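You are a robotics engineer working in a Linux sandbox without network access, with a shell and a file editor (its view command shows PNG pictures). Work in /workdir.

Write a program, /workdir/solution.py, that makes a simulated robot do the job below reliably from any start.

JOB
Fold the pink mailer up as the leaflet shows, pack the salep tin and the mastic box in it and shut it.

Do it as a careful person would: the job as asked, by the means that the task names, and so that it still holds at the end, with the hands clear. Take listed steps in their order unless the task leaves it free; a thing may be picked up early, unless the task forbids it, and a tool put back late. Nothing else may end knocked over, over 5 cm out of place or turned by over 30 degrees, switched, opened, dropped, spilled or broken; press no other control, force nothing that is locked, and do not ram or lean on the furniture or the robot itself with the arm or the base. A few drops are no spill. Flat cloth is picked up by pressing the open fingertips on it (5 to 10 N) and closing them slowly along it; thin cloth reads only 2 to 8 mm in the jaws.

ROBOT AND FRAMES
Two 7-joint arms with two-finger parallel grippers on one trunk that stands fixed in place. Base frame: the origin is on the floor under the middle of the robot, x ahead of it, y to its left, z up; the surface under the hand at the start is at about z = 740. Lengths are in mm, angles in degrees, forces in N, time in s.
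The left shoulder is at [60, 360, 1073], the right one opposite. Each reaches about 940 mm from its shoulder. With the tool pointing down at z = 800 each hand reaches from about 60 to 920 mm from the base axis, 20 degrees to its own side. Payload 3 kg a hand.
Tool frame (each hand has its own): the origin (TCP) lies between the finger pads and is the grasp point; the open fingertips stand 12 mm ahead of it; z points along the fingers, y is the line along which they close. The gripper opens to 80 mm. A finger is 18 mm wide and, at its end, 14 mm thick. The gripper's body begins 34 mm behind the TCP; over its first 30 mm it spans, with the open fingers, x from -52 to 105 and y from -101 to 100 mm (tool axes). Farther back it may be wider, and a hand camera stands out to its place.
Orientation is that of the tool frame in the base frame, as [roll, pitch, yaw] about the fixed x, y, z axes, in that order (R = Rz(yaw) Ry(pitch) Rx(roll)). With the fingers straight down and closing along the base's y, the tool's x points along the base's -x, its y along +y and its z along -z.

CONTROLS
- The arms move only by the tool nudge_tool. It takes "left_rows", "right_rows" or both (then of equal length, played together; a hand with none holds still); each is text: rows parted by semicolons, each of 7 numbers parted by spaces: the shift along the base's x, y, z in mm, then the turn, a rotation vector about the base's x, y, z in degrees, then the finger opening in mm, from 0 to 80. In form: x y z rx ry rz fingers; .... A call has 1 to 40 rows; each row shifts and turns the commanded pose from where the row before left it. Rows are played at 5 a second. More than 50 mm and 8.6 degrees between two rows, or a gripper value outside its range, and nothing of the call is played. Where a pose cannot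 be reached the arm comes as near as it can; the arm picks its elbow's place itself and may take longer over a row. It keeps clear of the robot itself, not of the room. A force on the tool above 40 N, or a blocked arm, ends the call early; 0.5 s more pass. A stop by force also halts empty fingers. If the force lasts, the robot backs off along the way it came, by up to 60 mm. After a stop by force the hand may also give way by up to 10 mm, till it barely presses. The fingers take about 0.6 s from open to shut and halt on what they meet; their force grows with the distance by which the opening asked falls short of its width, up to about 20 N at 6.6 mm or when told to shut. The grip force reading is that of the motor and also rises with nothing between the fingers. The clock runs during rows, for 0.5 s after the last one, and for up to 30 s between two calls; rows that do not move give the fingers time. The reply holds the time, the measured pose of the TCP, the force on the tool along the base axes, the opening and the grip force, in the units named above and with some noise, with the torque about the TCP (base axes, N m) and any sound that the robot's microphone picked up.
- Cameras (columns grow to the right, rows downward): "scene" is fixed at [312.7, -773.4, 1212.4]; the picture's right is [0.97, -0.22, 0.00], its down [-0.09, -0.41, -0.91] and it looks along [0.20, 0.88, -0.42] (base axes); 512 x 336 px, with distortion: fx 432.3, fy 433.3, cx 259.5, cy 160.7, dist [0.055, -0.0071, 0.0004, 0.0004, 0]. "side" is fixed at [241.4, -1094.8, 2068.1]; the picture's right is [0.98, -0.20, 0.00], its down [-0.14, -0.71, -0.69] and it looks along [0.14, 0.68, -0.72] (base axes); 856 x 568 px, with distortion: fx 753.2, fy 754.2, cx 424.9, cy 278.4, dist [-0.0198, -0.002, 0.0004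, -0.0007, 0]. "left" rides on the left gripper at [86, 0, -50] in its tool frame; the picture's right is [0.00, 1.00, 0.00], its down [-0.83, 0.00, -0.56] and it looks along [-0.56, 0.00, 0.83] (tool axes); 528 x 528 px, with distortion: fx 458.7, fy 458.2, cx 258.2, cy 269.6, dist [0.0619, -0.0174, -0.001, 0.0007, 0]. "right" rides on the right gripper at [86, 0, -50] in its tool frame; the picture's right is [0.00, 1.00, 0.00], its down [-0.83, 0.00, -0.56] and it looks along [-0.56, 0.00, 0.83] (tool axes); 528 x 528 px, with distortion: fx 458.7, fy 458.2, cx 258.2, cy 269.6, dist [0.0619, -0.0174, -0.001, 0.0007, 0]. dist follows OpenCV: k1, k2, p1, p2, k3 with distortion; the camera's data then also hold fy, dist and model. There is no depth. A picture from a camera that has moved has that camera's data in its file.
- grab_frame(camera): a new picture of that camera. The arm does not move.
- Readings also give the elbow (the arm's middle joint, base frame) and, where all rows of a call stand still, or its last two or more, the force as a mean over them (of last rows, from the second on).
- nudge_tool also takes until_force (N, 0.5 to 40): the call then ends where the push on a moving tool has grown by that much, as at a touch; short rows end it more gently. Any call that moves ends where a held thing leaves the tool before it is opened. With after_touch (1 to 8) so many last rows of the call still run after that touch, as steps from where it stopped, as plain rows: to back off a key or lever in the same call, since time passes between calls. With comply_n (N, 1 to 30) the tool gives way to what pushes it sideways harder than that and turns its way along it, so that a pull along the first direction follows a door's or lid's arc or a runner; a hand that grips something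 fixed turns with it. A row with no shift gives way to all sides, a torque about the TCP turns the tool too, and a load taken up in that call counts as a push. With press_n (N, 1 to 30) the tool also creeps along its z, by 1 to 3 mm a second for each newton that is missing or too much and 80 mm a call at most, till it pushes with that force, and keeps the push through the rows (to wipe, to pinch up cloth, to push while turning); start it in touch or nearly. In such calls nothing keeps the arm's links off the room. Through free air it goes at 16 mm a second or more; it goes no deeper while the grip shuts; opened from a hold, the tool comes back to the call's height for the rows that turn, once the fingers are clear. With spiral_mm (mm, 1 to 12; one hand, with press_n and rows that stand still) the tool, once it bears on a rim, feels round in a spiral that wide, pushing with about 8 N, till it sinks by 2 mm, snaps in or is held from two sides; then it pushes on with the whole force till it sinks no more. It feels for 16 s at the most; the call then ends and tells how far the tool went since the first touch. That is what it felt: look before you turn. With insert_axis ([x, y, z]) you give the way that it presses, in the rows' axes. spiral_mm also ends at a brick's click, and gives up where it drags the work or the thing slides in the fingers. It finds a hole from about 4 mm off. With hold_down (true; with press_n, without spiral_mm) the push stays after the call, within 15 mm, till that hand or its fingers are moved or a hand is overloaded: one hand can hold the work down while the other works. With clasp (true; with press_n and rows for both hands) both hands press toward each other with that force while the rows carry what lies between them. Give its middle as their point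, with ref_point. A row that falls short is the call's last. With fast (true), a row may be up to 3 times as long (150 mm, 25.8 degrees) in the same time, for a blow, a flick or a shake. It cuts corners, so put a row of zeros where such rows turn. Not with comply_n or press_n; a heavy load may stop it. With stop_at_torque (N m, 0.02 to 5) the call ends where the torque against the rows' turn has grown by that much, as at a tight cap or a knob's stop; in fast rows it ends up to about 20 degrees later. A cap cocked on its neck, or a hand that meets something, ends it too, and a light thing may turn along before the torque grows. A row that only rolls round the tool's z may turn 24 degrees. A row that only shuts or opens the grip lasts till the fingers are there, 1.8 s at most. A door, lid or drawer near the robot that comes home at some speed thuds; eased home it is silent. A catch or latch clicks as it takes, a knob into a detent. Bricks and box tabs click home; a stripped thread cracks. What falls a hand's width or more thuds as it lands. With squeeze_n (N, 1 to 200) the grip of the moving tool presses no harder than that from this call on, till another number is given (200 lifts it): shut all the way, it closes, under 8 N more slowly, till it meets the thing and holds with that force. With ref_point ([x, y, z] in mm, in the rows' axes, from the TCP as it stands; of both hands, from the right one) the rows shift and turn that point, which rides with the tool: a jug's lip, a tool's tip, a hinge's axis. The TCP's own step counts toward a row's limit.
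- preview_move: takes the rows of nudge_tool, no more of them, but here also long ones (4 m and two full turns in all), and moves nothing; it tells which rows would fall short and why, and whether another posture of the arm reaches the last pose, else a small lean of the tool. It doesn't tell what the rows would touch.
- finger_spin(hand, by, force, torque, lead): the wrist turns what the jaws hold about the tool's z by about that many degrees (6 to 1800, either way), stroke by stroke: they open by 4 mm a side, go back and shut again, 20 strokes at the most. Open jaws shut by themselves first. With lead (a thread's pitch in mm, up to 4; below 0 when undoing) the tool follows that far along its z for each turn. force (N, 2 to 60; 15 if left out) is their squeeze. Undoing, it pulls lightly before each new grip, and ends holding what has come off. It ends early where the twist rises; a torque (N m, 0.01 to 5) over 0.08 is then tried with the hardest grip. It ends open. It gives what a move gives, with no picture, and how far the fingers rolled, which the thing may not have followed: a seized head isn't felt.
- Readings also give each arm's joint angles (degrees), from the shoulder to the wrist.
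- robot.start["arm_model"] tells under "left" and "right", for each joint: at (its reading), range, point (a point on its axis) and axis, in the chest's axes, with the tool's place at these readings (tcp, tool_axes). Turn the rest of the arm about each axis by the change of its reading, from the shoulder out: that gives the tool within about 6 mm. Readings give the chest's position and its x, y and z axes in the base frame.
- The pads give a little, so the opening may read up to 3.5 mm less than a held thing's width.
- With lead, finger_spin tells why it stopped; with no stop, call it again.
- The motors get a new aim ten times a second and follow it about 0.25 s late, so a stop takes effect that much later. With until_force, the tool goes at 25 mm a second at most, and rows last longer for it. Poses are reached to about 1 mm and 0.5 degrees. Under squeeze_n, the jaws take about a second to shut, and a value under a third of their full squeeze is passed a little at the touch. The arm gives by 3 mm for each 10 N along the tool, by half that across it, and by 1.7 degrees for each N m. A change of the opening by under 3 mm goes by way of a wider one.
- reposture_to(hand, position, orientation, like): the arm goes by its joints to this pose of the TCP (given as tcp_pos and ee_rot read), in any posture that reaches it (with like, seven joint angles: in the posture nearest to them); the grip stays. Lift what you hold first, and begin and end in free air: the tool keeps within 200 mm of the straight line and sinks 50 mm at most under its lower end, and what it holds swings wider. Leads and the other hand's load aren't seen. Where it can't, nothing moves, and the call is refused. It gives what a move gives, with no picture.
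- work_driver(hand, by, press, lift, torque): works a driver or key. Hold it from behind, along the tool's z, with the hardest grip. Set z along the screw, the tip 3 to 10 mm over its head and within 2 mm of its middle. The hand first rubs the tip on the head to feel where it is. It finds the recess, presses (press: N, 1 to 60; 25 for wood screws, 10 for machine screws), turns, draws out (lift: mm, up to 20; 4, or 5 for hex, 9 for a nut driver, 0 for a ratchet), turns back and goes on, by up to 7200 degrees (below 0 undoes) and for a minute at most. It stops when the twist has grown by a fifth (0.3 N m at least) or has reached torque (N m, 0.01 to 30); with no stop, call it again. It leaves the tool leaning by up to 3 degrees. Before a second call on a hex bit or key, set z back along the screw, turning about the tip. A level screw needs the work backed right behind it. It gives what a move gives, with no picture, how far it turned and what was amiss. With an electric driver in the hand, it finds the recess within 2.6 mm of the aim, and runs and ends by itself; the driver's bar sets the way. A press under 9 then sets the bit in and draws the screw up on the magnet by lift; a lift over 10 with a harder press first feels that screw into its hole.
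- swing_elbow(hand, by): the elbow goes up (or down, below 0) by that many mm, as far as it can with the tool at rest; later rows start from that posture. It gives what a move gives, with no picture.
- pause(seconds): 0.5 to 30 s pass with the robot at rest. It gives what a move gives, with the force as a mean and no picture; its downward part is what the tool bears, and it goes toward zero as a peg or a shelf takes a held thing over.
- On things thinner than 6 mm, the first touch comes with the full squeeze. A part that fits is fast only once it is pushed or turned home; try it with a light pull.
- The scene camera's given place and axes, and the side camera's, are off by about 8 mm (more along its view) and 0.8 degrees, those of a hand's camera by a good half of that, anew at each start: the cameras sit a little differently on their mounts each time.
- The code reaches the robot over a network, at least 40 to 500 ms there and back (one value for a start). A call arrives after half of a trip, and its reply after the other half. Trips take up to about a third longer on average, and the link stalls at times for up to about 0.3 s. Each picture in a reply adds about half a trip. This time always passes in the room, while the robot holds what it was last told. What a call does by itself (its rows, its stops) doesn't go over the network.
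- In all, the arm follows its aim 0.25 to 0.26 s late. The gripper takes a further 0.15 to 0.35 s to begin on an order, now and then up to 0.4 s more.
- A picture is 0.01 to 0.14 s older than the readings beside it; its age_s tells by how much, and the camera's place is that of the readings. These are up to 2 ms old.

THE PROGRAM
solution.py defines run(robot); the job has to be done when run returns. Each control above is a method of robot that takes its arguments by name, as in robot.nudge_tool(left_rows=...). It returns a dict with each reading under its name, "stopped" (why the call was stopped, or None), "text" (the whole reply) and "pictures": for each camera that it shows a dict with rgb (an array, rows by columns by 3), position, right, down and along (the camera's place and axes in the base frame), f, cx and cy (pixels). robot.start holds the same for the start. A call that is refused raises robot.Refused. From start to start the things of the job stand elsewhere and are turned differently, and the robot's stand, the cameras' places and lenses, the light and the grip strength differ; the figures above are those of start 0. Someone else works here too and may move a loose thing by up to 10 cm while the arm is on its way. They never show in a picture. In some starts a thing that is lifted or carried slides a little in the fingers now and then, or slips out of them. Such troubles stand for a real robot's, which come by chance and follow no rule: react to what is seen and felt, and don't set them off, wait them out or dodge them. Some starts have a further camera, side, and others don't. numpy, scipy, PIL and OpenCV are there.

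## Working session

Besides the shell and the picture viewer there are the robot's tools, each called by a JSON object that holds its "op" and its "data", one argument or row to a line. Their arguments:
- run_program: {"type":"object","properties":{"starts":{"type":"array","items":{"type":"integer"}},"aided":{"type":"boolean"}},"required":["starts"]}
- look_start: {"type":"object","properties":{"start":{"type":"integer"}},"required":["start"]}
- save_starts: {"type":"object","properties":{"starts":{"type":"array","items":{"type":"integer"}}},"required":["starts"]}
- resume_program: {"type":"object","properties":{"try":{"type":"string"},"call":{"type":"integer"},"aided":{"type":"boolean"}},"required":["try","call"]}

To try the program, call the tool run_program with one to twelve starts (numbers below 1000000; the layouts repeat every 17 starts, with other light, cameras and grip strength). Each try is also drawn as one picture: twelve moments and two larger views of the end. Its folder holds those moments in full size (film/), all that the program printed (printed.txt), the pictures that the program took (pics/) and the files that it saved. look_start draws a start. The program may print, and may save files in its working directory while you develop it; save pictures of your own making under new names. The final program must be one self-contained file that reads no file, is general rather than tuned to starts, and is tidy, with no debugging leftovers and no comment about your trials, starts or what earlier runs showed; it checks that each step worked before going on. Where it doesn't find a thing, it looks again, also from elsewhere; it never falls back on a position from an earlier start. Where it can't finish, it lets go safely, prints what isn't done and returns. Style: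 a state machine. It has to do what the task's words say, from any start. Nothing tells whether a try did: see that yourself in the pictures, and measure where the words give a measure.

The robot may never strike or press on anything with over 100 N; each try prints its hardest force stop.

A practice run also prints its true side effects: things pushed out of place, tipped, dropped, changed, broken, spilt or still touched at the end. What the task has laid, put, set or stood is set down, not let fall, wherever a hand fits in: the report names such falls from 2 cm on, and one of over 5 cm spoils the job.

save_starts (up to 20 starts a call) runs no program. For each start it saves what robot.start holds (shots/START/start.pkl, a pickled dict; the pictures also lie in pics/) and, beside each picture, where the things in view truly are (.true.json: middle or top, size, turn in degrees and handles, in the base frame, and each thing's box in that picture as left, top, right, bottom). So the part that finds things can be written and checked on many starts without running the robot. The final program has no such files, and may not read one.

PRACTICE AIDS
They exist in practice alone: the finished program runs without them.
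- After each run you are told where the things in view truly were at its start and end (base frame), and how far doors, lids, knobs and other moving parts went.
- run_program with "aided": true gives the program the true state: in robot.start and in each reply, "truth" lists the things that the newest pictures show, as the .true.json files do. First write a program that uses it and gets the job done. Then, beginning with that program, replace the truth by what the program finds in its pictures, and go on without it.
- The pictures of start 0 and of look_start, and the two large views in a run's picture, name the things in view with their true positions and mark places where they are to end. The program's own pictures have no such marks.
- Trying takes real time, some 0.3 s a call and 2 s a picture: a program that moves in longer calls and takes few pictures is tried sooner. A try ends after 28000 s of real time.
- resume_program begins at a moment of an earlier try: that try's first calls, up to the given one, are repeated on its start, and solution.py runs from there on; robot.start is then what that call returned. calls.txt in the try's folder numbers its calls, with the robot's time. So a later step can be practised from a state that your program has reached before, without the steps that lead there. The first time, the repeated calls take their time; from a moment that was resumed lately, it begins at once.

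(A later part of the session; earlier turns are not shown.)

```bash
cd /workdir && cat dev/core.py && cat dev/dbg.py
```

```text
import time
from dataclasses import dataclass, replace

import cv2
import numpy as np
from scipy.spatial.transform import Rotation

TABLE = 740.0
LEFT, RIGHT = -1, 1
NAME = {LEFT: 'left', RIGHT: 'right'}
UPRIGHT = Rotation.from_euler('x', 180, degrees=True)
DOWN = [0, 0, -1]


def vec(*v):
    return np.array(v, float)


def sin(a):
    return np.sin(np.radians(a))


def cos(a):
    return np.cos(np.radians(a))


def wrap(a, middle=0.0):
    return (a - middle + 180) % 360 - 180 + middle


def attitude(az, lean, tilt):
    """The camera's side faces az; the fingers point towards it by lean and to its left by tilt."""
    return Rotation.from_euler('ZYX', [az, -lean, tilt], degrees=True) * UPRIGHT


@dataclass(frozen=True)
class Pose:
    p: np.ndarray
    az: float
    lean: float = 0.0
    tilt: float = 0.0
    grip: float = None

    @property
    def R(self):
        return attitude(self.az, self.lean, self.tilt)

    def moved(self, d):
        return replace(self, p=self.p + d)

    def up(self, dz):
        return self.moved(vec(0, 0, dz))

    def opened(self, grip):
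        return replace(self, grip=grip)

    def flipped(self):
        """The same places for the fingers, with the camera on the other side."""
        return replace(self, az=self.az + 180, lean=-self.lean, tilt=-self.tilt)


@dataclass(frozen=True)
class Frame:
    """A place on the table. In the mailer's, x runs along the long side and y towards the lid."""
    x: float
    y: float
    yaw: float

    def along(self, x, y, z=0.0):
        return vec(x * cos(self.yaw) - y * sin(self.yaw), x * sin(self.yaw) + y * cos(self.yaw), z)

    def point(self, x, y, z=0.0):
        return vec(self.x, self.y, TABLE) + self.along(x, y, z)

    def local(self, p):
        return Frame(0, 0, -self.yaw).along(*(p - vec(self.x, self.y, TABLE)))

    def pose(self, side, at, az, lean=0.0, tilt=0.0, grip=None, ref=(0, 0, 0), flip=False):
        """The pose that brings the tool's point ref to at; written for the right, mirrored for the left."""
        pose = Pose(self.point(side * at[0], at[1], at[2]), self.yaw + (az if side == RIGHT else 180 - az),
                    lean, side * tilt, grip)
        pose = pose.moved(-pose.R.apply(vec(ref[0], side * ref[1], ref[2])))
        return pose.flipped() if flip else pose


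class Hands:
    """Turns ways through poses into rows and keeps track of the commanded poses."""

    def __init__(self, robot):
        self.robot = robot
        self.reply = robot.start
        self.aim = {}
        for side in NAME:
            self.aim[side] = self.measured(side).opened(float(np.clip(round(self.opening(side)), 0, 80)))

    def read(self, side, what):
        return np.array(self.reply[f'{NAME[side]}_{what}'], float)

    def opening(self, side):
        return float(self.read(side, 'opening'))

    def measured(self, side):
        turn = Rotation.from_euler('xyz', self.read(side, 'ee_rot'), degrees=True) * UPRIGHT.inv()
        az, pitch, tilt = turn.as_euler('ZYX', degrees=True)
        return Pose(self.read(side, 'tcp_pos'), wrap(az, -120 * side), -pitch, tilt)

    def rows(self, side, way, step, turn):
        here, rows = self.aim[side], []
        for goal in way:
            goal = replace(goal, az=wrap(goal.az, -120 * side), grip=here.grip if goal.grip is None else goal.grip)
            shift = goal.p - here.p
            angles = vec(here.az, here.lean, here.tilt)
            swing = vec(goal.az, goal.lean, goal.tilt) - angles
            n = int(max(1, np.ceil(np.linalg.norm(shift) / step - 1e-6), np.ceil(np.abs(swing).sum() / turn - 1e-6)))
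            for i in range(n):
                before, after = attitude(*angles + swing * i / n), attitude(*angles + swing * (i + 1) / n)
                rows.append([*shift / n, *(after * before.inv()).as_rotvec(degrees=True), goal.grip])
            here = goal
        return rows, here

    def move(self, ways, step=45.0, turn=8.0, wait=0, **options):
        """Plays a way (a list of poses) for each hand named. True if nothing stopped it."""
        plans = {side: self.rows(side, way, step, turn) for side, way in ways.items()}
        n = max(len(rows) for rows, _ in plans.values()) + wait
        for rows, end in plans.values():
            rows += [[0] * 6 + [end.grip]] * (n - len(rows))
        for i in range(0, n, 40):
            text = {f'{NAME[side]}_rows': ';'.join(' '.join(f'{v:.3f}' for v in row) for row in rows[i:i + 40])
                    for side, (rows, _) in plans.items()}
            self.reply = self.robot.nudge_tool(**text, **options)
            if self.reply['stopped']:
                break
        for side, (_, end) in plans.items():
            if self.reply['stopped']:
                end = self.measured(side).opened(end.grip)
            elif 'press_n' in options:
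                axis = vec(*options['insert_axis']) if 'insert_axis' in options else self.aim[LEFT].p - self.aim[RIGHT].p
                axis = axis / np.linalg.norm(axis)
                end = end.moved(axis * (axis @ (self.measured(side).p - end.p)))
            self.aim[side] = end
        return not self.reply['stopped']

    def sync(self):
        for side in NAME:
            self.aim[side] = self.measured(side).opened(self.aim[side].grip)

    def press(self, sides, force, axis=DOWN, rows=5, **options):
        return self.move({side: [self.aim[side]] for side in sides}, wait=rows - 1, press_n=force,
                         insert_axis=list(map(float, axis)), **options)


# ---- development only
import inspect
fm = lambda v: '['+' '.join('%.1f' % x for x in v)+']'
SHORT = {'front wall':'F','back wall':'B','lid':'LID','tuck flap':'T','left front ear':'lfe','right front ear':'rfe','left back ear':'lbe','right back ear':'rbe',
 'left outer wall':'lo','left wall top':'lt','left inner wall':'li','right outer wall':'ro','right wall top':'rt','right inner wall':'ri','left lid wing':'lw','right lid wing':'rw'}
class Spy:
    def __init__(s, robot):
        s.robot = robot; s.start = robot.start; s.Refused = robot.Refused; s.n = 0; s.tr = {}; s.take(robot.start); s.tag = ''; s.fake = type(robot).__name__ == 'Fake'
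    def log(s, *a):
        if type(s.robot).__name__ == 'Fake': print(*a)
        else:
            with open('log.txt', 'a') as f: print(*a, file=f)
    def take(s, r):
        s.fresh = set()
        for t in r.get('truth', []): s.tr[t['name']] = t; s.fresh.add(t['name'])
    def frame(s):
        m = s.tr['pink mailer']; yaw = m['yaw']
        ax = [t['axis'] for n, t in s.tr.items() if n in s.fresh and n.endswith(('front wall', 'back wall', 'outer wall'))]
        if ax: yaw += np.mean([0]+[(np.degrees(np.arctan2(a[1], a[0]))-yaw+45) % 90-45 for a in ax])
        return Frame(m['centre'][0], m['centre'][1], yaw)
    def expect(s, G=None, **angles):
        if type(s.robot).__name__ == "Fake": s.robot.expect(G, angles); s.take(s.robot.reply())
    def angle(s, k):
        return [s.tr.get('pink mailer '+n, {'now': 72})['now'] for n, v in SHORT.items() if v == k][0]
    def ang(s):
        m = s.tr.get('pink mailer')
        if not m: return ''
        return ' '.join('%s=%.0f' % (v, s.tr['pink mailer '+k]['now']) for k, v in SHORT.items() if 'pink mailer '+k in s.fresh and abs(s.tr['pink mailer '+k]['now']) >= 1) + \
          ' | m %d %d %d y%d t%s' % (*m.get('centre'), m.get('yaw'), m.get('tilt'))
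    def __getattr__(s, name):
        def call(**kw):
            r = getattr(s.robot, name)(**kw); s.n += 1; s.take(r); out = []
            fr = [f for f in inspect.stack(0)[1:] if f.function not in ('move', 'go', 'press', 'call', 'both', '<lambda>')][0]
            F = s.frame() if 'pink mailer' in s.tr else Frame(0, 0, 0)
            for h in ('left', 'right'):
                if h+'_rows' in kw or kw.get('hand') == h:
                    out.append('%s%s f%s g%.1f' % (h[0].upper(), fm(F.local(np.array(r[h+'_tcp_pos']))), fm(Frame(0,0,-F.yaw).along(*r[h+'_force'])), r[h+'_opening']))
            snd = [l[:170] for l in r['text'].split('\n') if not l.startswith(('left_', 'right_', 'chest', 'clock', 'stops so far')) and "joints allow" not in l] if name != 'grab_frame' else [kw['camera']]
            s.log('#%d %s:%d%s t=%.0f %s | %s %s' % (s.n, fr.function, fr.lineno, s.tag, r.get('clock', 0), ' '.join(out), s.ang(), ' / '.join(snd))); s.tag = ''
            if 'left_joint angles' in r and type(s.robot).__name__ != 'Fake':
                with open('q.txt', 'a') as f: print(s.n, *[v for h in ('left', 'right') for v in (*r[h+'_joint angles'], r[h+'_opening'])], file=f)
            return r
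        return call
```

```bash
cd /workdir && cat dev/job.py && cat dev/x1.py && cat dev/x2.py && cat b.sh dd.sh l.sh
```

```text
INNER, OUTER = (-9, 0, 12.4), (9, 0, 12.4)
HALF_Y, HALF_X, WALL, BACK, LID, TUCK, STRIP = 56.6, 88.3, 57.6, 57.8, 109.8, 51.3, 120.2
KEY = {LEFT: 'l', RIGHT: 'r'}

class Failed(Exception): pass

def rim(crease, radius, angle, y=0, face=1.5):
    """A point of a flap's underside."""
    return (crease + radius*cos(angle) + face*sin(angle), y, 1.5 + radius*sin(angle) - face*cos(angle))

def between(a, b, k):
    return Frame(a.x+(b.x-a.x)*k, a.y+(b.y-a.y)*k, a.yaw+wrap(b.yaw-a.yaw)*k)

class Job:
    def __init__(s, robot, lead=None):
        s.spy = Spy(robot); s.H = Hands(s.spy); M = s.spy.frame()
        s.cx = float(np.clip(M.x, 530, 600)); s.lead = lead or (RIGHT if cos(M.yaw) < 0 else LEFT)
    def locate(s):
        s.M = s.spy.frame(); s.G = Frame(s.M.x, s.M.y, s.M.yaw+90*s.lead)
    def rest(s, side): return Pose(vec(540, -330*side, TABLE+230), -90*side, grip=None)
    def go(s, ways, **kw):
        if not s.H.move(ways, **kw): raise Failed('stopped')
    def dwell(s, seconds):
        while seconds > 0: s.spy.pause(seconds=min(30, seconds)); seconds -= 30
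    def park(s):
        H = s.H
        for name in ('salep tin', 'mastic box'):
            t = s.spy.tr[name]; x, y, _ = t['centre']; side = LEFT if y > 0 else RIGHT
            if np.hypot(x-s.cx, y) > 370: continue
            az = min((t['yaw'], t['yaw']+180), key=lambda a: abs(wrap(a+90*side)))
            a = Pose(vec(x, y, TABLE+17), az, grip=80); b = Pose(vec(s.cx, -380*side, TABLE+17.5), 0 if abs(wrap(az)) < 90 else 180, grip=0)
            H.move({side: [a.up(150), a.up(30)], -side: [s.rest(-side)]}); H.move({side: [a]}, step=10)
            H.move({side: [a.opened(0)]}, wait=3)
            H.move({side: [a.opened(0).up(50), b.up(50), b.up(8), b]}, step=30, wait=1)
            H.move({side: [b.opened(80)]}, wait=2); H.move({side: [b.opened(80).up(120)]})
    def bear(s, side, push, tries=9):
        H = s.H
        for i in range(tries):
            miss = push + H.read(side, 'force')
            if np.linalg.norm(miss) < 1.5+.05*np.linalg.norm(push) or s.spy.fake: return True
            d = miss*.35
            s.go({side: [H.aim[side].moved(d*min(1, 4/np.linalg.norm(d)))]}, step=1.5, wait=3)
        return False
    def hold(s, side, pose, force, sideways=vec(0, 0, 0)):
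        s.go({side: [pose.up(17), pose.up(10), pose.up(6), pose.up(4), pose.up(2)]}, step=8, wait=3)
        return s.bear(side, vec(0, 0, -force)+sideways)
    def touch(s, side, pose):
        H = s.H
        s.go({side: [pose.up(13), pose.up(6), pose.up(3), pose.up(1), pose.up(-.5)]}, step=12, wait=3)
        for i in range(6):
            if H.read(side, 'force')[2] > 1.5 or s.spy.fake: break
            s.go({side: [H.aim[side].up(-1)]}, wait=3)
    def drag(s, step=3.0, force=5):
        H = s.H; goal = Frame(s.cx, 50*s.lead, 90+90*s.lead)
        for i in range(3):
            s.locate(); M = s.M
            if abs(wrap(goal.yaw-M.yaw)) < 10 and abs(goal.x-M.x) < 25 and abs(goal.y-M.y) < 40: return
            spot = max(((x, y) for x in (-112, 112) for y in (-55, 55)), key=lambda p: min(F.along(*p)[1] for F in (M, goal)))
            def at(k, side):
                F = between(M, goal, k); d = -side*F.along(*spot)
                return Pose(F.point(0, 0, 15.4)+d, np.degrees(np.arctan2(d[1], d[0])), grip=0)
            s.go({h: [at(0, h).up(120)] for h in NAME}); H.sync()
            s.go({h: [at(0, h).up(15), at(0, h).up(6), at(0, h).up(2)] for h in NAME}, step=25, wait=2)
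            H.press(NAME, force, rows=6)
            length = max(sum(np.linalg.norm(at(k+.1, h).p-at(k, h).p) for k in np.arange(0, 1.1, .1)) for h in NAME)
            ks = np.linspace(0, 1.12, int(length/step)+2)[1:]
            s.go({h: [replace(at(k, h), p=vec(*at(k, h).p[:2], H.aim[h].p[2])) for k in ks] for h in NAME}, press_n=force, insert_axis=DOWN)
            s.spy.expect(goal)
            s.go({h: [H.aim[h].up(4), H.aim[h].up(25), H.aim[h].up(110)] for h in NAME}); H.sync()
    def pry(s, side, P, radius, force, inward):
        """The finger stands on the table beside an edge: presses against it. Gives where it is and the spring's way."""
        H = s.H
        s.go({side: [H.aim[side].moved(inward*4.5)]}, step=2, wait=3)
        s.bear(side, inward*force + vec(0, 0, -.5), 7)
        if -H.read(side, 'force') @ inward < force*.6 and not s.spy.fake: raise Failed('no edge')
        error = (H.measured(side).p - P(0, radius).p) @ inward; load = (H.aim[side].p - H.measured(side).p) @ inward
        s.spy.log('error %.1f load %.1f' % (error, load))
        return inward*(min(error, 0) + max(error-1, 0)), load
    def lift(s, side, crease, radius, back, force=8.5):
        H = s.H; G = s.G; inward = G.along(-side, 0, 0)
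        P = lambda t, r: G.pose(side, rim(crease, r, t, 24), 90, 0, np.interp(t, (16, 52), (-1, 18)), grip=0, ref=(0, -14, 12.4))
        hold = G.pose(-side, (back-crease, 8, 0), 0, -27, grip=80, ref=OUTER); at = P(0, radius+5)
        s.go({side: [at.up(110)]}); s.go({-side: [hold.up(110)]}); H.sync()
        s.go({side: [at.up(25)], -side: [hold.up(25)]}, wait=1)
        s.touch(side, at); s.hold(-side, hold, 18, -3.5*inward)
        e, load = s.pry(side, P, radius, force, inward)
        s.go({side: [P(t, radius-load).moved(e) for t in np.arange(4, 41, 4)]+[P(t, radius-np.interp(t, (40, 60), (load, 10))).moved(e) for t in np.arange(44, 61, 4)]}, wait=1)
        s.go({side: [P(50, radius-6), P(40, radius+2), P(40, radius+22)]}, step=15)
        s.go({-side: [hold.up(4), hold.up(30)]}, step=15)
    def crease(s, side, G, target):
        """Presses the wall under the fingertips down until it lies at the target angle."""
        H = s.H; inward = G.along(-side, 0, 0)
        for i in range(14):
            pose = H.measured(side); x, _, z = G.local(pose.p + pose.R.apply(INNER))
            u, w = side*x-HALF_Y, z-1.5; angle = np.degrees(np.arctan2(w, u) + 1.5/np.hypot(u, w)); force = H.read(side, 'force')
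            s.spy.log('crease %.1f r %.1f' % (angle, np.hypot(u, w)))
            if angle > target-.7 or s.spy.fake: break
            down = np.clip(min(.8*(target-angle), .5*(17-force[2])), 0, 4)
            s.go({side: [H.aim[side].moved(vec(0, 0, -down) + inward*.4*(.3*force[2]+1+force @ inward))]}, step=2.5, wait=7)
        s.go({side: [H.aim[side].up(max(0, force[2]-8)*.4)]}, wait=25)
        pose = H.measured(side); x, _, z = G.local(pose.p + pose.R.apply(INNER)); u, w = side*x-HALF_Y, z-1.5
        s.spy.log('creased %.1f' % np.degrees(np.arctan2(w, u) + 1.5/np.hypot(u, w)))
    def over(s, side, crease, radius, back, start, end, target=None):
        H = s.H; G = s.G; inward = G.along(-side, 0, 0)
        P = lambda t, r, lean=-25: G.pose(side, rim(crease, r, t), 0, lean, grip=30, ref=INNER)
        hold = G.pose(-side, (back-crease, 0, 0), 0, -25, grip=70, ref=OUTER); a = P(start, radius-8).moved(-20*inward)
        s.go({side: [a.up(40).moved(-15*inward)], -side: [hold.up(25)]})
        s.go({side: [a]}, wait=1); s.hold(-side, hold, 16, -2*inward)
        s.go({side: [P(t, radius-10) for t in np.linspace(start, end, 20)]}, step=8, wait=2)
        if target: s.crease(side, G, target)
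        s.go({side: [P(t, radius-10, -20) for t in np.linspace(end, end/2-5, 5)[1:]]+[P(end/2-5, radius-10, -20).moved(vec(0, 0, 50)-20*inward)]}, step=18)
        s.go({-side: [hold.up(4), hold.up(30), hold.up(100)]})
    def front(s):
        s.locate(); s.lift(-s.lead, HALF_Y, WALL, 88); s.spy.expect(F=25)
        if s.spy.angle('F') < 15: raise Failed('front')
        s.locate(); s.over(-s.lead, HALF_Y, WALL, 125, 24, 136, s.P[0]); s.spy.expect(F=88, lfe=-10, rfe=-10)
    def back(s):
        H = s.H; t = s.lead; cr = HALF_Y+BACK+LID
        s.locate(); s.lift(t, cr, TUCK, 88); s.spy.expect(T=25)
        s.locate(); s.over(t, cr, TUCK, 95, 21, 120); s.spy.expect(T=62)
        s.go({-t: [s.rest(-t)]})
        s.locate(); M = s.M
        def grip(M, b, tau, g=0):
            p = vec(HALF_Y, 1.5) + (BACK+LID)*vec(cos(b), sin(b)) + (TUCK-3.6)*vec(cos(tau), sin(tau))
            return Frame(M.x, M.y, M.yaw+90*t).pose(t, (p[0], 28, p[1]), 90, 0, 90-tau, grip=g, flip=True)
        a = grip(M, 0, 66, 40)
        s.go({t: [a.moved(a.R.apply([0, 0, -45]))]}); s.go({t: [a]}, step=15, wait=1); s.go({t: [a.opened(0)]}, wait=3)
        if H.opening(t) < 1.5 and not s.spy.fake: raise Failed('tuck')
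        goal = Frame(float(np.clip(s.cx-80, 490, 520)), -60*t, 270)
        s.go({t: [grip(between(M, goal, k), 0, 66+26*min(1, 3*k)).up(5) for k in np.linspace(0, 1, 18)]+[grip(goal, 0, 92)]}, step=25, wait=1); s.spy.expect(goal, T=92)
        s.M = goal; s.hold_strip(-t)
        tau = lambda b: np.interp(b, (0, 80, 142), (92, 92, 120))
        s.go({t: [grip(goal, b, tau(b)) for b in np.linspace(0, 142, 26)[1:]]}, step=20, wait=1); s.spy.expect(B=138, T=-25)
        s.dwell(6)
        s.go({t: [grip(goal, b, tau(b)-10) for b in np.linspace(142, 80, 8)[1:]]}, step=25, wait=1); s.spy.expect(B=77, T=0, LID=2)
        s.go({t: [H.aim[t].opened(50)]}, wait=2)
        s.go({t: [H.aim[t].up(40), H.aim[t].up(40).moved(vec(0, -200*t, 0))]})
    def crease_back(s):
        H = s.H; t = s.lead; s.locate(); G = s.G
        P = lambda a, y=34: G.pose(t, rim(HALF_Y, 47, a, y), 0, np.interp(a, (60, 115), (-31, -8)), grip=30, ref=INNER)
        a = P(35).moved(G.along(t*30, 0, 0)); aside = G.along(0, -250, 0)
        s.go({t: [a.moved(aside).up(170), a.moved(aside).up(20), a]})
        for a0, a1 in ((35, 70), (70, 100), (100, 120), (120, 138)):
            s.go({t: [P(a) for a in np.linspace(a0, a1, 5)]}, step=10, wait=2); s.spy.expect(B=max(a1, 60+a1/2))
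        s.crease(t, G, s.P[1]); s.spy.expect(B=150)
        s.go({t: [P(a) for a in np.linspace(138, 35, 12)]+[a]}, step=15); s.spy.expect(B=88, lbe=-10, rbe=-10)
        s.go({t: [a.moved(aside).up(20), a.moved(aside).up(80)]})
    def hold_strip(s, side):
        strip = s.M.pose(side, (188, 0, 0), 0, -20, grip=70, ref=OUTER)
        s.go({side: [strip.up(100), strip.up(25)]}, wait=1); s.hold(side, strip, 16)
    def check(s, k, lo, hi=200):
        if not s.spy.fake and not lo <= s.spy.angle(k) <= hi: raise Failed('%s = %.0f' % (k, s.spy.angle(k)))
    def back_ear(s, side, end=146):
        H = s.H; s.locate(); M = s.M; k = 'lr'[side > 0]
        def back(a):
            g = np.interp(a, (40, 90), (78, 36)); r = np.interp(a, (60, 100), (35, 43))
            return M.pose(side, (85+r*cos(a)+1.5*sin(a), 57.5-r*sin(a)+1.5*cos(a), 35), -min(a, 90), -27, 0, grip=g, ref=(-9, -g/2, 12.4))
        a = back(-22).moved(M.along(0, 2, 0)); out = M.along(side*cos(22), sin(22))
        s.go({side: [a.moved(70*out).up(60), a.moved(45*out), a]}, step=30)
        s.go({side: [back(t) for t in np.linspace(-22, end, 22)[1:]]}, wait=1); s.spy.expect(**{k+'be': end})
        s.dwell(5)
        s.go({side: [back(t) for t in np.linspace(end, 72, 8)[1:]]+[back(72).up(45)]}); s.spy.expect(**{k+'be': 85}); s.check(k+'be', 75)
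    def front_ear(s, side, end=150):
        H = s.H; s.locate(); M = s.M; k = 'lr'[side > 0]
        def front(a, r=38):
            return M.pose(side, (85+r*cos(a)+1.5*sin(a), -57.5+r*sin(a)-1.5*cos(a)+np.interp(a, (88, 105), (0, 2)), 30), -90, -10, -20, grip=0, ref=(np.interp(a, (88, 105), (-9, 9)), 14, 12.4))
        a = front(-25).moved(M.along(0, -10, 0))
        s.go({side: [a.up(50), a]}, step=30)
        for t0, t1 in ((-25, 65), (65, end)):
            s.go({side: [front(t) for t in np.linspace(t0, t1, 11)[1:]]}, wait=1); s.spy.expect(**{k+'fe': t1})
        s.dwell(5)
        s.go({side: [front(t) for t in np.linspace(end, 68, 9)[1:]]+[front(68).up(45)]}); s.spy.expect(**{k+'fe': 85}); s.check(k+'fe', 75)
    def side(s, side):
        H = s.H; s.locate(); M = s.M; k = 'lr'[side > 0]; R = 120.2; inward = M.along(-side, 0, 0)
        P = lambda at, tilt, lean=0, g=0, depth=0: M.pose(side, at, -90, lean, tilt, grip=g, ref=(0, g/2+14, 12.4-depth))
        a = P(rim(HALF_X, R+5, 0), 1)
        s.go({side: [a.up(60), a.up(25)]}, wait=1)
        s.touch(side, a); e, load = s.pry(side, lambda t, r: P(rim(HALF_X, r, t), 1), R, 5, inward)
        for t0, t1 in ((0, 20), (20, 42)):
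            s.go({side: [P(rim(HALF_X, R-load-t/20, t), np.interp(t, (6, 25), (1, -15))).moved(e) for t in np.linspace(t0, t1, 8)[1:]]}, wait=1)
        s.spy.expect(**{k+'o': 8})
        arc = lambda t, r: P(rim(HALF_X, r, t), np.interp(t, (6, 30), (-4, -25)), np.interp(t, (30, 60), (0, -12)), 0, 9).moved(e)
        s.go({side: [P(rim(HALF_X, R+12, 42), -15), arc(20, R+14), arc(6, R+10)]}, step=15, wait=2)
        for t0, t1 in ((6, 20), (20, 40), (40, 65)):
            s.go({side: [arc(t, R-4) for t in np.linspace(t0, t1, 7)]}, step=8, wait=1); s.spy.expect(**{k+'o': t1})
        s.go({side: [P(rim(HALF_X, R-16, t), -15, -12, 40) for t in np.linspace(70, 92, 6)]}, step=8, wait=1); s.spy.expect(**{k+'o': 90})
        def over(f, rho, g, tilt=-12, corner=14):
            top = vec(HALF_X, 59.6) + 6.7*vec(-sin(f/2), cos(f/2)); p = top + rho*vec(-sin(f), cos(f)) + 1.5*vec(cos(f), sin(f))
            return M.pose(side, (p[0], 0, p[1]), -90, -12, tilt, grip=g, ref=(0, g/2+corner, 12.4))
        for f0, f1 in ((0, 45), (45, 80)):
            s.go({side: [over(f, 42, 66) for f in np.linspace(f0, f1, 6)[1:]]}, step=8, wait=1); s.spy.expect(**{k+'t': f1/2, k+'i': f1/2})
        for f0, f1 in ((80, 110), (110, 140), (140, 160)):
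            if f0 == 110: s.go({-side: [H.aim[-side].up(12), H.aim[-side].up(40)]})
            s.go({side: [over(f, np.interp(f, (80, 120), (38, 43)), np.interp(f, (90, 115, 140, 160), (66, 54, 42, 28)), np.interp(f, (110, 155), (-12, 0)), 0) for f in np.linspace(f0, f1, 6)[1:]]}, step=8, wait=1); s.spy.expect(**{k+'t': f1/2, k+'i': f1/2})
        for z, g in ((35, 26), (35, 18), (35, 0), (31, 0), (28, 0)):
            s.go({side: [M.pose(side, (90.5-max(g, 10)/2, 0, z), -90, -12, 0, grip=g)]}, wait=4); s.spy.expect(**{k+'t': 90, k+'i': 90})
def run(robot):
    J = Job(robot); H = J.H; J.P = (148, 149) if J.lead == RIGHT else (149.5, 150)
    try:
        J.park(); J.drag(); J.front(); J.back(); J.crease_back(); t = J.lead; J.back_ear(t); J.front_ear(t); J.side(t)
        J.spy.grab_frame(camera='scene'); J.spy.grab_frame(camera=NAME[t])
        H.move({t: [H.aim[t].opened(70)]}, wait=3); H.move({t: [H.aim[t].up(80)]}, wait=5)
        J.spy.grab_frame(camera='scene'); J.spy.grab_frame(camera=NAME[t])
    except Failed as e: J.spy.log('FAILED', e)
def run(robot):
    J = Job(robot, RIGHT); H = J.H
    try:
        t = J.lead; J.side(t)
        J.spy.grab_frame(camera='scene'); J.spy.grab_frame(camera=NAME[t])
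        H.move({t: [H.aim[t].opened(30)]}, wait=3); H.move({t: [H.aim[t].up(80)]}, wait=5)
    except Failed as e: J.spy.log('FAILED', e)
    J.spy.grab_frame(camera='scene'); J.spy.grab_frame(camera=NAME[t])
#!/bin/bash
cd /workdir; cat dev/core.py dev/dbg.py "$@" > solution.py; python3 -m py_compile solution.py
#!/bin/bash
# dd.sh STARTS: compact dry run
export OMP_NUM_THREADS=1 OPENBLAS_NUM_THREADS=1
printf "%s\n" "$@" | xargs -P2 -I{} sh -c './d.sh {} > /tmp/d{}.txt'
for s in "$@"; do cat /tmp/d$s.txt | grep -v -E " [lr].cam-table 1[0-9]@[0-9]*$" | sed -E 's/:[0-9]+ +/ /; s/@[0-9]+//g' | awk '{k=$0; sub(/^#[0-9]+ /,"",k); if(k!=p) printf "%s | ", $0; p=k} END{print ""}' | cut -c1-${W:-420}; done
#!/bin/bash
# l.sh RUN_START from to
awk -v a=${2:-0} -v b=${3:-9999} '/^#/{n=substr($1,2)+0} n>=a && n<=b' runs/$1*/log.txt | sed -E 's/stopped in row ([0-9]+) \((.)[a-z ]*\): the force on the tool passed.*/STOP row \1 \2/; s/stopped in row ([0-9]+) \((.)[a-z ]*\): the force on the tool changed.*/touch \1/; s/ +/ /g; s/#([0-9]+) ([a-z_]+):[0-9]+ t=[0-9]+/\1 \2/; s/\| \|/|/; s/ 74[12] y/ y/; s/ t0 / /; s/\.[0-9] ?\|/ |/' | cut -c1-${W:-190}
```

{"op": "run_program", "data": {
  "starts": [15,9],
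  "aided": true
}}

```text
start 15: the program ran to its end; ended at 338 s after 140 calls; force stops 0; side effects: none; picture: runs/049_start15/film.png
truly, at the start (base frame, mm): pink mailer middle [599.0, 77.0, 741.0], turned 180.0 degrees; salep tin middle [537.0, 322.0, 748.0], turned 17.0 degrees; pink mailer inside top [599.0, 73.0, 743.0], turned 180.0 degrees; mastic box middle [590.0, -238.0, 748.0], turned 162.0 degrees; pink mailer tuck flap middle [598.0, -173.0, 741.0], turned to -0.0 degrees (shut 90.0, open 0.0); pink mailer lid middle [598.0, -93.0, 741.0], turned to -0.0 degrees (shut 90.0, open 0.0); pink mailer right lid wing middle [500.0, -93.0, 741.0], turned to 0.0 degrees (shut 90.0, open 0.0); pink mailer back wall middle [599.0, -9.0, 741.0], turned to -0.0 degrees (shut 90.0, open 0.0); pink mailer left lid wing middle [697.0, -94.0, 741.0], turned to 0.0 degrees (shut 90.0, open 0.0); pink mailer right front ear middle [489.0, 161.0, 741.0], turned to -0.0 degrees (shut 90.0, open 0.0); pink mailer right back ear middle [489.0, -7.0, 741.0], turned to 0.0 degrees (shut 90.0, open 0.0); pink mailer front wall middle [599.0, 162.0, 741.0], turned to 0.0 degrees (shut 90.0, open 0.0); pink mailer left back ear middle [709.0, -8.0, 741.0], turned to 0.0 degrees (shut 90.0, open 0.0); pink mailer right outer wall middle [482.0, 77.0, 741.0], turned to -0.0 degrees (shut 90.0, open 0.0); pink mailer right wall top middle [449.0, 77.0, 741.0], turned to 0.0 degrees (shut 90.0, open 0.0); pink mailer right inner wall middle [417.0, 77.0, 741.0], turned to 0.0 degrees (shut 90.0, open 0.0)
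truly, at the end (base frame, mm): pink mailer middle [520.0, -61.0, 741.0], turned -91.0 degrees; salep tin middle [599.0, 380.0, 748.0], turned 0.0 degrees; pink mailer inside top [524.0, -61.0, 743.0], turned -91.0 degrees; mastic box middle [599.0, -381.0, 748.0], turned 180.0 degrees; pink mailer right wall top middle [519.0, -146.0, 801.0], turned to 72.9 degrees (shut 90.0, open 0.0); pink mailer left inner wall middle [522.0, 121.0, 742.0], turned to 0.1 degrees (shut 90.0, open 0.0); pink mailer left wall top middle [522.0, 89.0, 742.0], turned to -0.2 degrees (shut 90.0, open 0.0); pink mailer right lid wing middle [587.0, -160.0, 855.0], turned to 0.2 degrees (shut 90.0, open 0.0); pink mailer right inner wall middle [519.0, -142.0, 773.0], turned to 106.1 degrees (shut 90.0, open 0.0); pink mailer right outer wall middle [519.0, -149.0, 771.0], turned to 89.7 degrees (shut 90.0, open 0.0); pink mailer right front ear middle [485.0, -146.0, 771.0], turned to 89.5 degrees (shut 90.0, open 0.0); pink mailer left outer wall middle [521.0, 57.0, 742.0], turned to 0.3 degrees (shut 90.0, open 0.0); pink mailer right back ear middle [554.0, -146.0, 772.0], turned to 89.5 degrees (shut 90.0, open 0.0); pink mailer left front ear middle [457.0, 49.0, 769.0], turned to -11.1 degrees (shut 90.0, open 0.0); pink mailer left back ear middle [586.0, 48.0, 769.0], turned to -12.5 degrees (shut 90.0, open 0.0); pink mailer lid middle [588.0, -62.0, 854.0], turned to 0.4 degrees (shut 90.0, open 0.0)
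truly, parts that move: pink mailer tuck flap turns from 90 (shut) to 0 (open) degrees: -0 at the start, -24.3 to 117 on the way, 1.1 at the end; pink mailer lid turns from 90 (shut) to 0 (open) degrees: -0 at the start, -0 to 9.7 on the way, 0.4 at the end; pink mailer right lid wing turns from 90 (shut) to 0 (open) degrees: 0 at the start, 0 to 0.2 on the way, 0.2 at the end; pink mailer back wall turns from 90 (shut) to 0 (open) degrees: -0 at the start, -0 to 148.1 on the way, 84.3 at the end; pink mailer left lid wing turns from 90 (shut) to 0 (open) degrees: 0 at the start, 0 to 0.2 on the way, 0.1 at the end; pink mailer right front ear turns from 90 (shut) to 0 (open) degrees: -0 at the start, -26.1 to 144.7 on the way, 89.5 at the end; pink mailer right back ear turns from 90 (shut) to 0 (open) degrees: 0 at the start, -27.9 to 142.2 on the way, 89.5 at the end; pink mailer front wall turns from 90 (shut) to 0 (open) degrees: 0 at the start, 0 to 147.6 on the way, 84.4 at the end

start 9: the program ran to its end; ended at 335 s after 140 calls; force stops 0; side effects: none; picture: runs/049_start9/film.png
truly, at the start (base frame, mm): pink mailer middle [505.0, -98.0, 741.0], turned -55.0 degrees; salep tin middle [405.0, 304.0, 748.0], turned -161.0 degrees; pink mailer inside top [508.0, -96.0, 743.0], turned -55.0 degrees; mastic box middle [366.0, -429.0, 748.0], turned 97.0 degrees; pink mailer left lid wing middle [588.0, 80.0, 741.0], turned to 0.0 degrees (shut 90.0, open 0.0); pink mailer tuck flap middle [710.0, 45.0, 741.0], turned to -0.0 degrees (shut 90.0, open 0.0); pink mailer lid middle [644.0, -1.0, 741.0], turned to -0.0 degrees (shut 90.0, open 0.0); pink mailer left back ear middle [511.0, 40.0, 741.0], turned to 0.0 degrees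 (shut 90.0, open 0.0); pink mailer right inner wall middle [609.0, -247.0, 741.0], turned to 0.0 degrees (shut 90.0, open 0.0); pink mailer right wall top middle [591.0, -221.0, 741.0], turned to 0.0 degrees (shut 90.0, open 0.0); pink mailer right front ear middle [499.0, -236.0, 741.0], turned to -0.0 degrees (shut 90.0, open 0.0); pink mailer right outer wall middle [572.0, -195.0, 741.0], turned to -0.0 degrees (shut 90.0, open 0.0); pink mailer back wall middle [575.0, -49.0, 741.0], turned to -0.0 degrees (shut 90.0, open 0.0); pink mailer right lid wing middle [701.0, -81.0, 741.0], turned to 0.0 degrees (shut 90.0, open 0.0); pink mailer right back ear middle [637.0, -140.0, 741.0], turned to 0.0 degrees (shut 90.0, open 0.0); pink mailer left outer wall middle [438.0, -2.0, 741.0], turned to -0.0 degrees (shut 90.0, open 0.0)
truly, at the end (base frame, mm): pink mailer middle [494.0, 59.0, 741.0], turned -91.0 degrees; salep tin middle [529.0, 380.0, 748.0], turned -180.0 degrees; pink mailer inside top [498.0, 59.0, 743.0], turned -91.0 degrees; mastic box middle [366.0, -429.0, 748.0], turned 97.0 degrees; pink mailer left inner wall middle [495.0, 158.0, 805.0], turned to 68.6 degrees (shut 90.0, open 0.0); pink mailer right inner wall middle [492.0, -123.0, 743.0], turned to 0.4 degrees (shut 90.0, open 0.0); pink mailer right wall top middle [492.0, -91.0, 742.0], turned to 0.6 degrees (shut 90.0, open 0.0); pink mailer left wall top middle [495.0, 184.0, 790.0], turned to 36.7 degrees (shut 90.0, open 0.0); pink mailer left lid wing middle [567.0, 157.0, 854.0], turned to 0.3 degrees (shut 90.0, open 0.0); pink mailer right outer wall middle [492.0, -58.0, 742.0], turned to 0.8 degrees (shut 90.0, open 0.0); pink mailer left front ear middle [459.0, 147.0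, 772.0], turned to 84.0 degrees (shut 90.0, open 0.0); pink mailer left back ear middle [530.0, 147.0, 772.0], turned to 83.0 degrees (shut 90.0, open 0.0); pink mailer left outer wall middle [495.0, 166.0, 764.0], turned to 51.3 degrees (shut 90.0, open 0.0); pink mailer right front ear middle [427.0, -50.0, 768.0], turned to -11.9 degrees (shut 90.0, open 0.0); pink mailer right back ear middle [559.0, -51.0, 768.0], turned to -14.0 degrees (shut 90.0, open 0.0); pink mailer lid middle [566.0, 58.0, 853.0], turned to 0.3 degrees (shut 90.0, open 0.0)
truly, parts that move: pink mailer left lid wing turns from 90 (shut) to 0 (open) degrees: 0 at the start, 0 to 0.3 on the way, 0.3 at the end; pink mailer tuck flap turns from 90 (shut) to 0 (open) degrees: -0 at the start, -24.9 to 119.2 on the way, 1.1 at the end; pink mailer lid turns from 90 (shut) to 0 (open) degrees: -0 at the start, -0 to 9.8 on the way, 0.3 at the end; pink mailer left back ear turns from 90 (shut) to 0 (open) degrees: 0 at the start, -30.1 to 143.3 on the way, 83 at the end; pink mailer right inner wall turns from 90 (shut) to 0 (open) degrees: 0 at the start, 0 to 0.4 on the way, 0.4 at the end; pink mailer right wall top turns from 90 (shut) to 0 (open) degrees: 0 at the start, -0.3 to 0.6 on the way, 0.6 at the end; pink mailer right front ear turns from 90 (shut) to 0 (open) degrees: -0 at the start, -27.9 to -0 on the way, -11.9 at the end; pink mailer right outer wall turns from 90 (shut) to 0 (open) degrees: -0 at the start, -0.1 to 1.7 on the way, 0.8 at the end
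```

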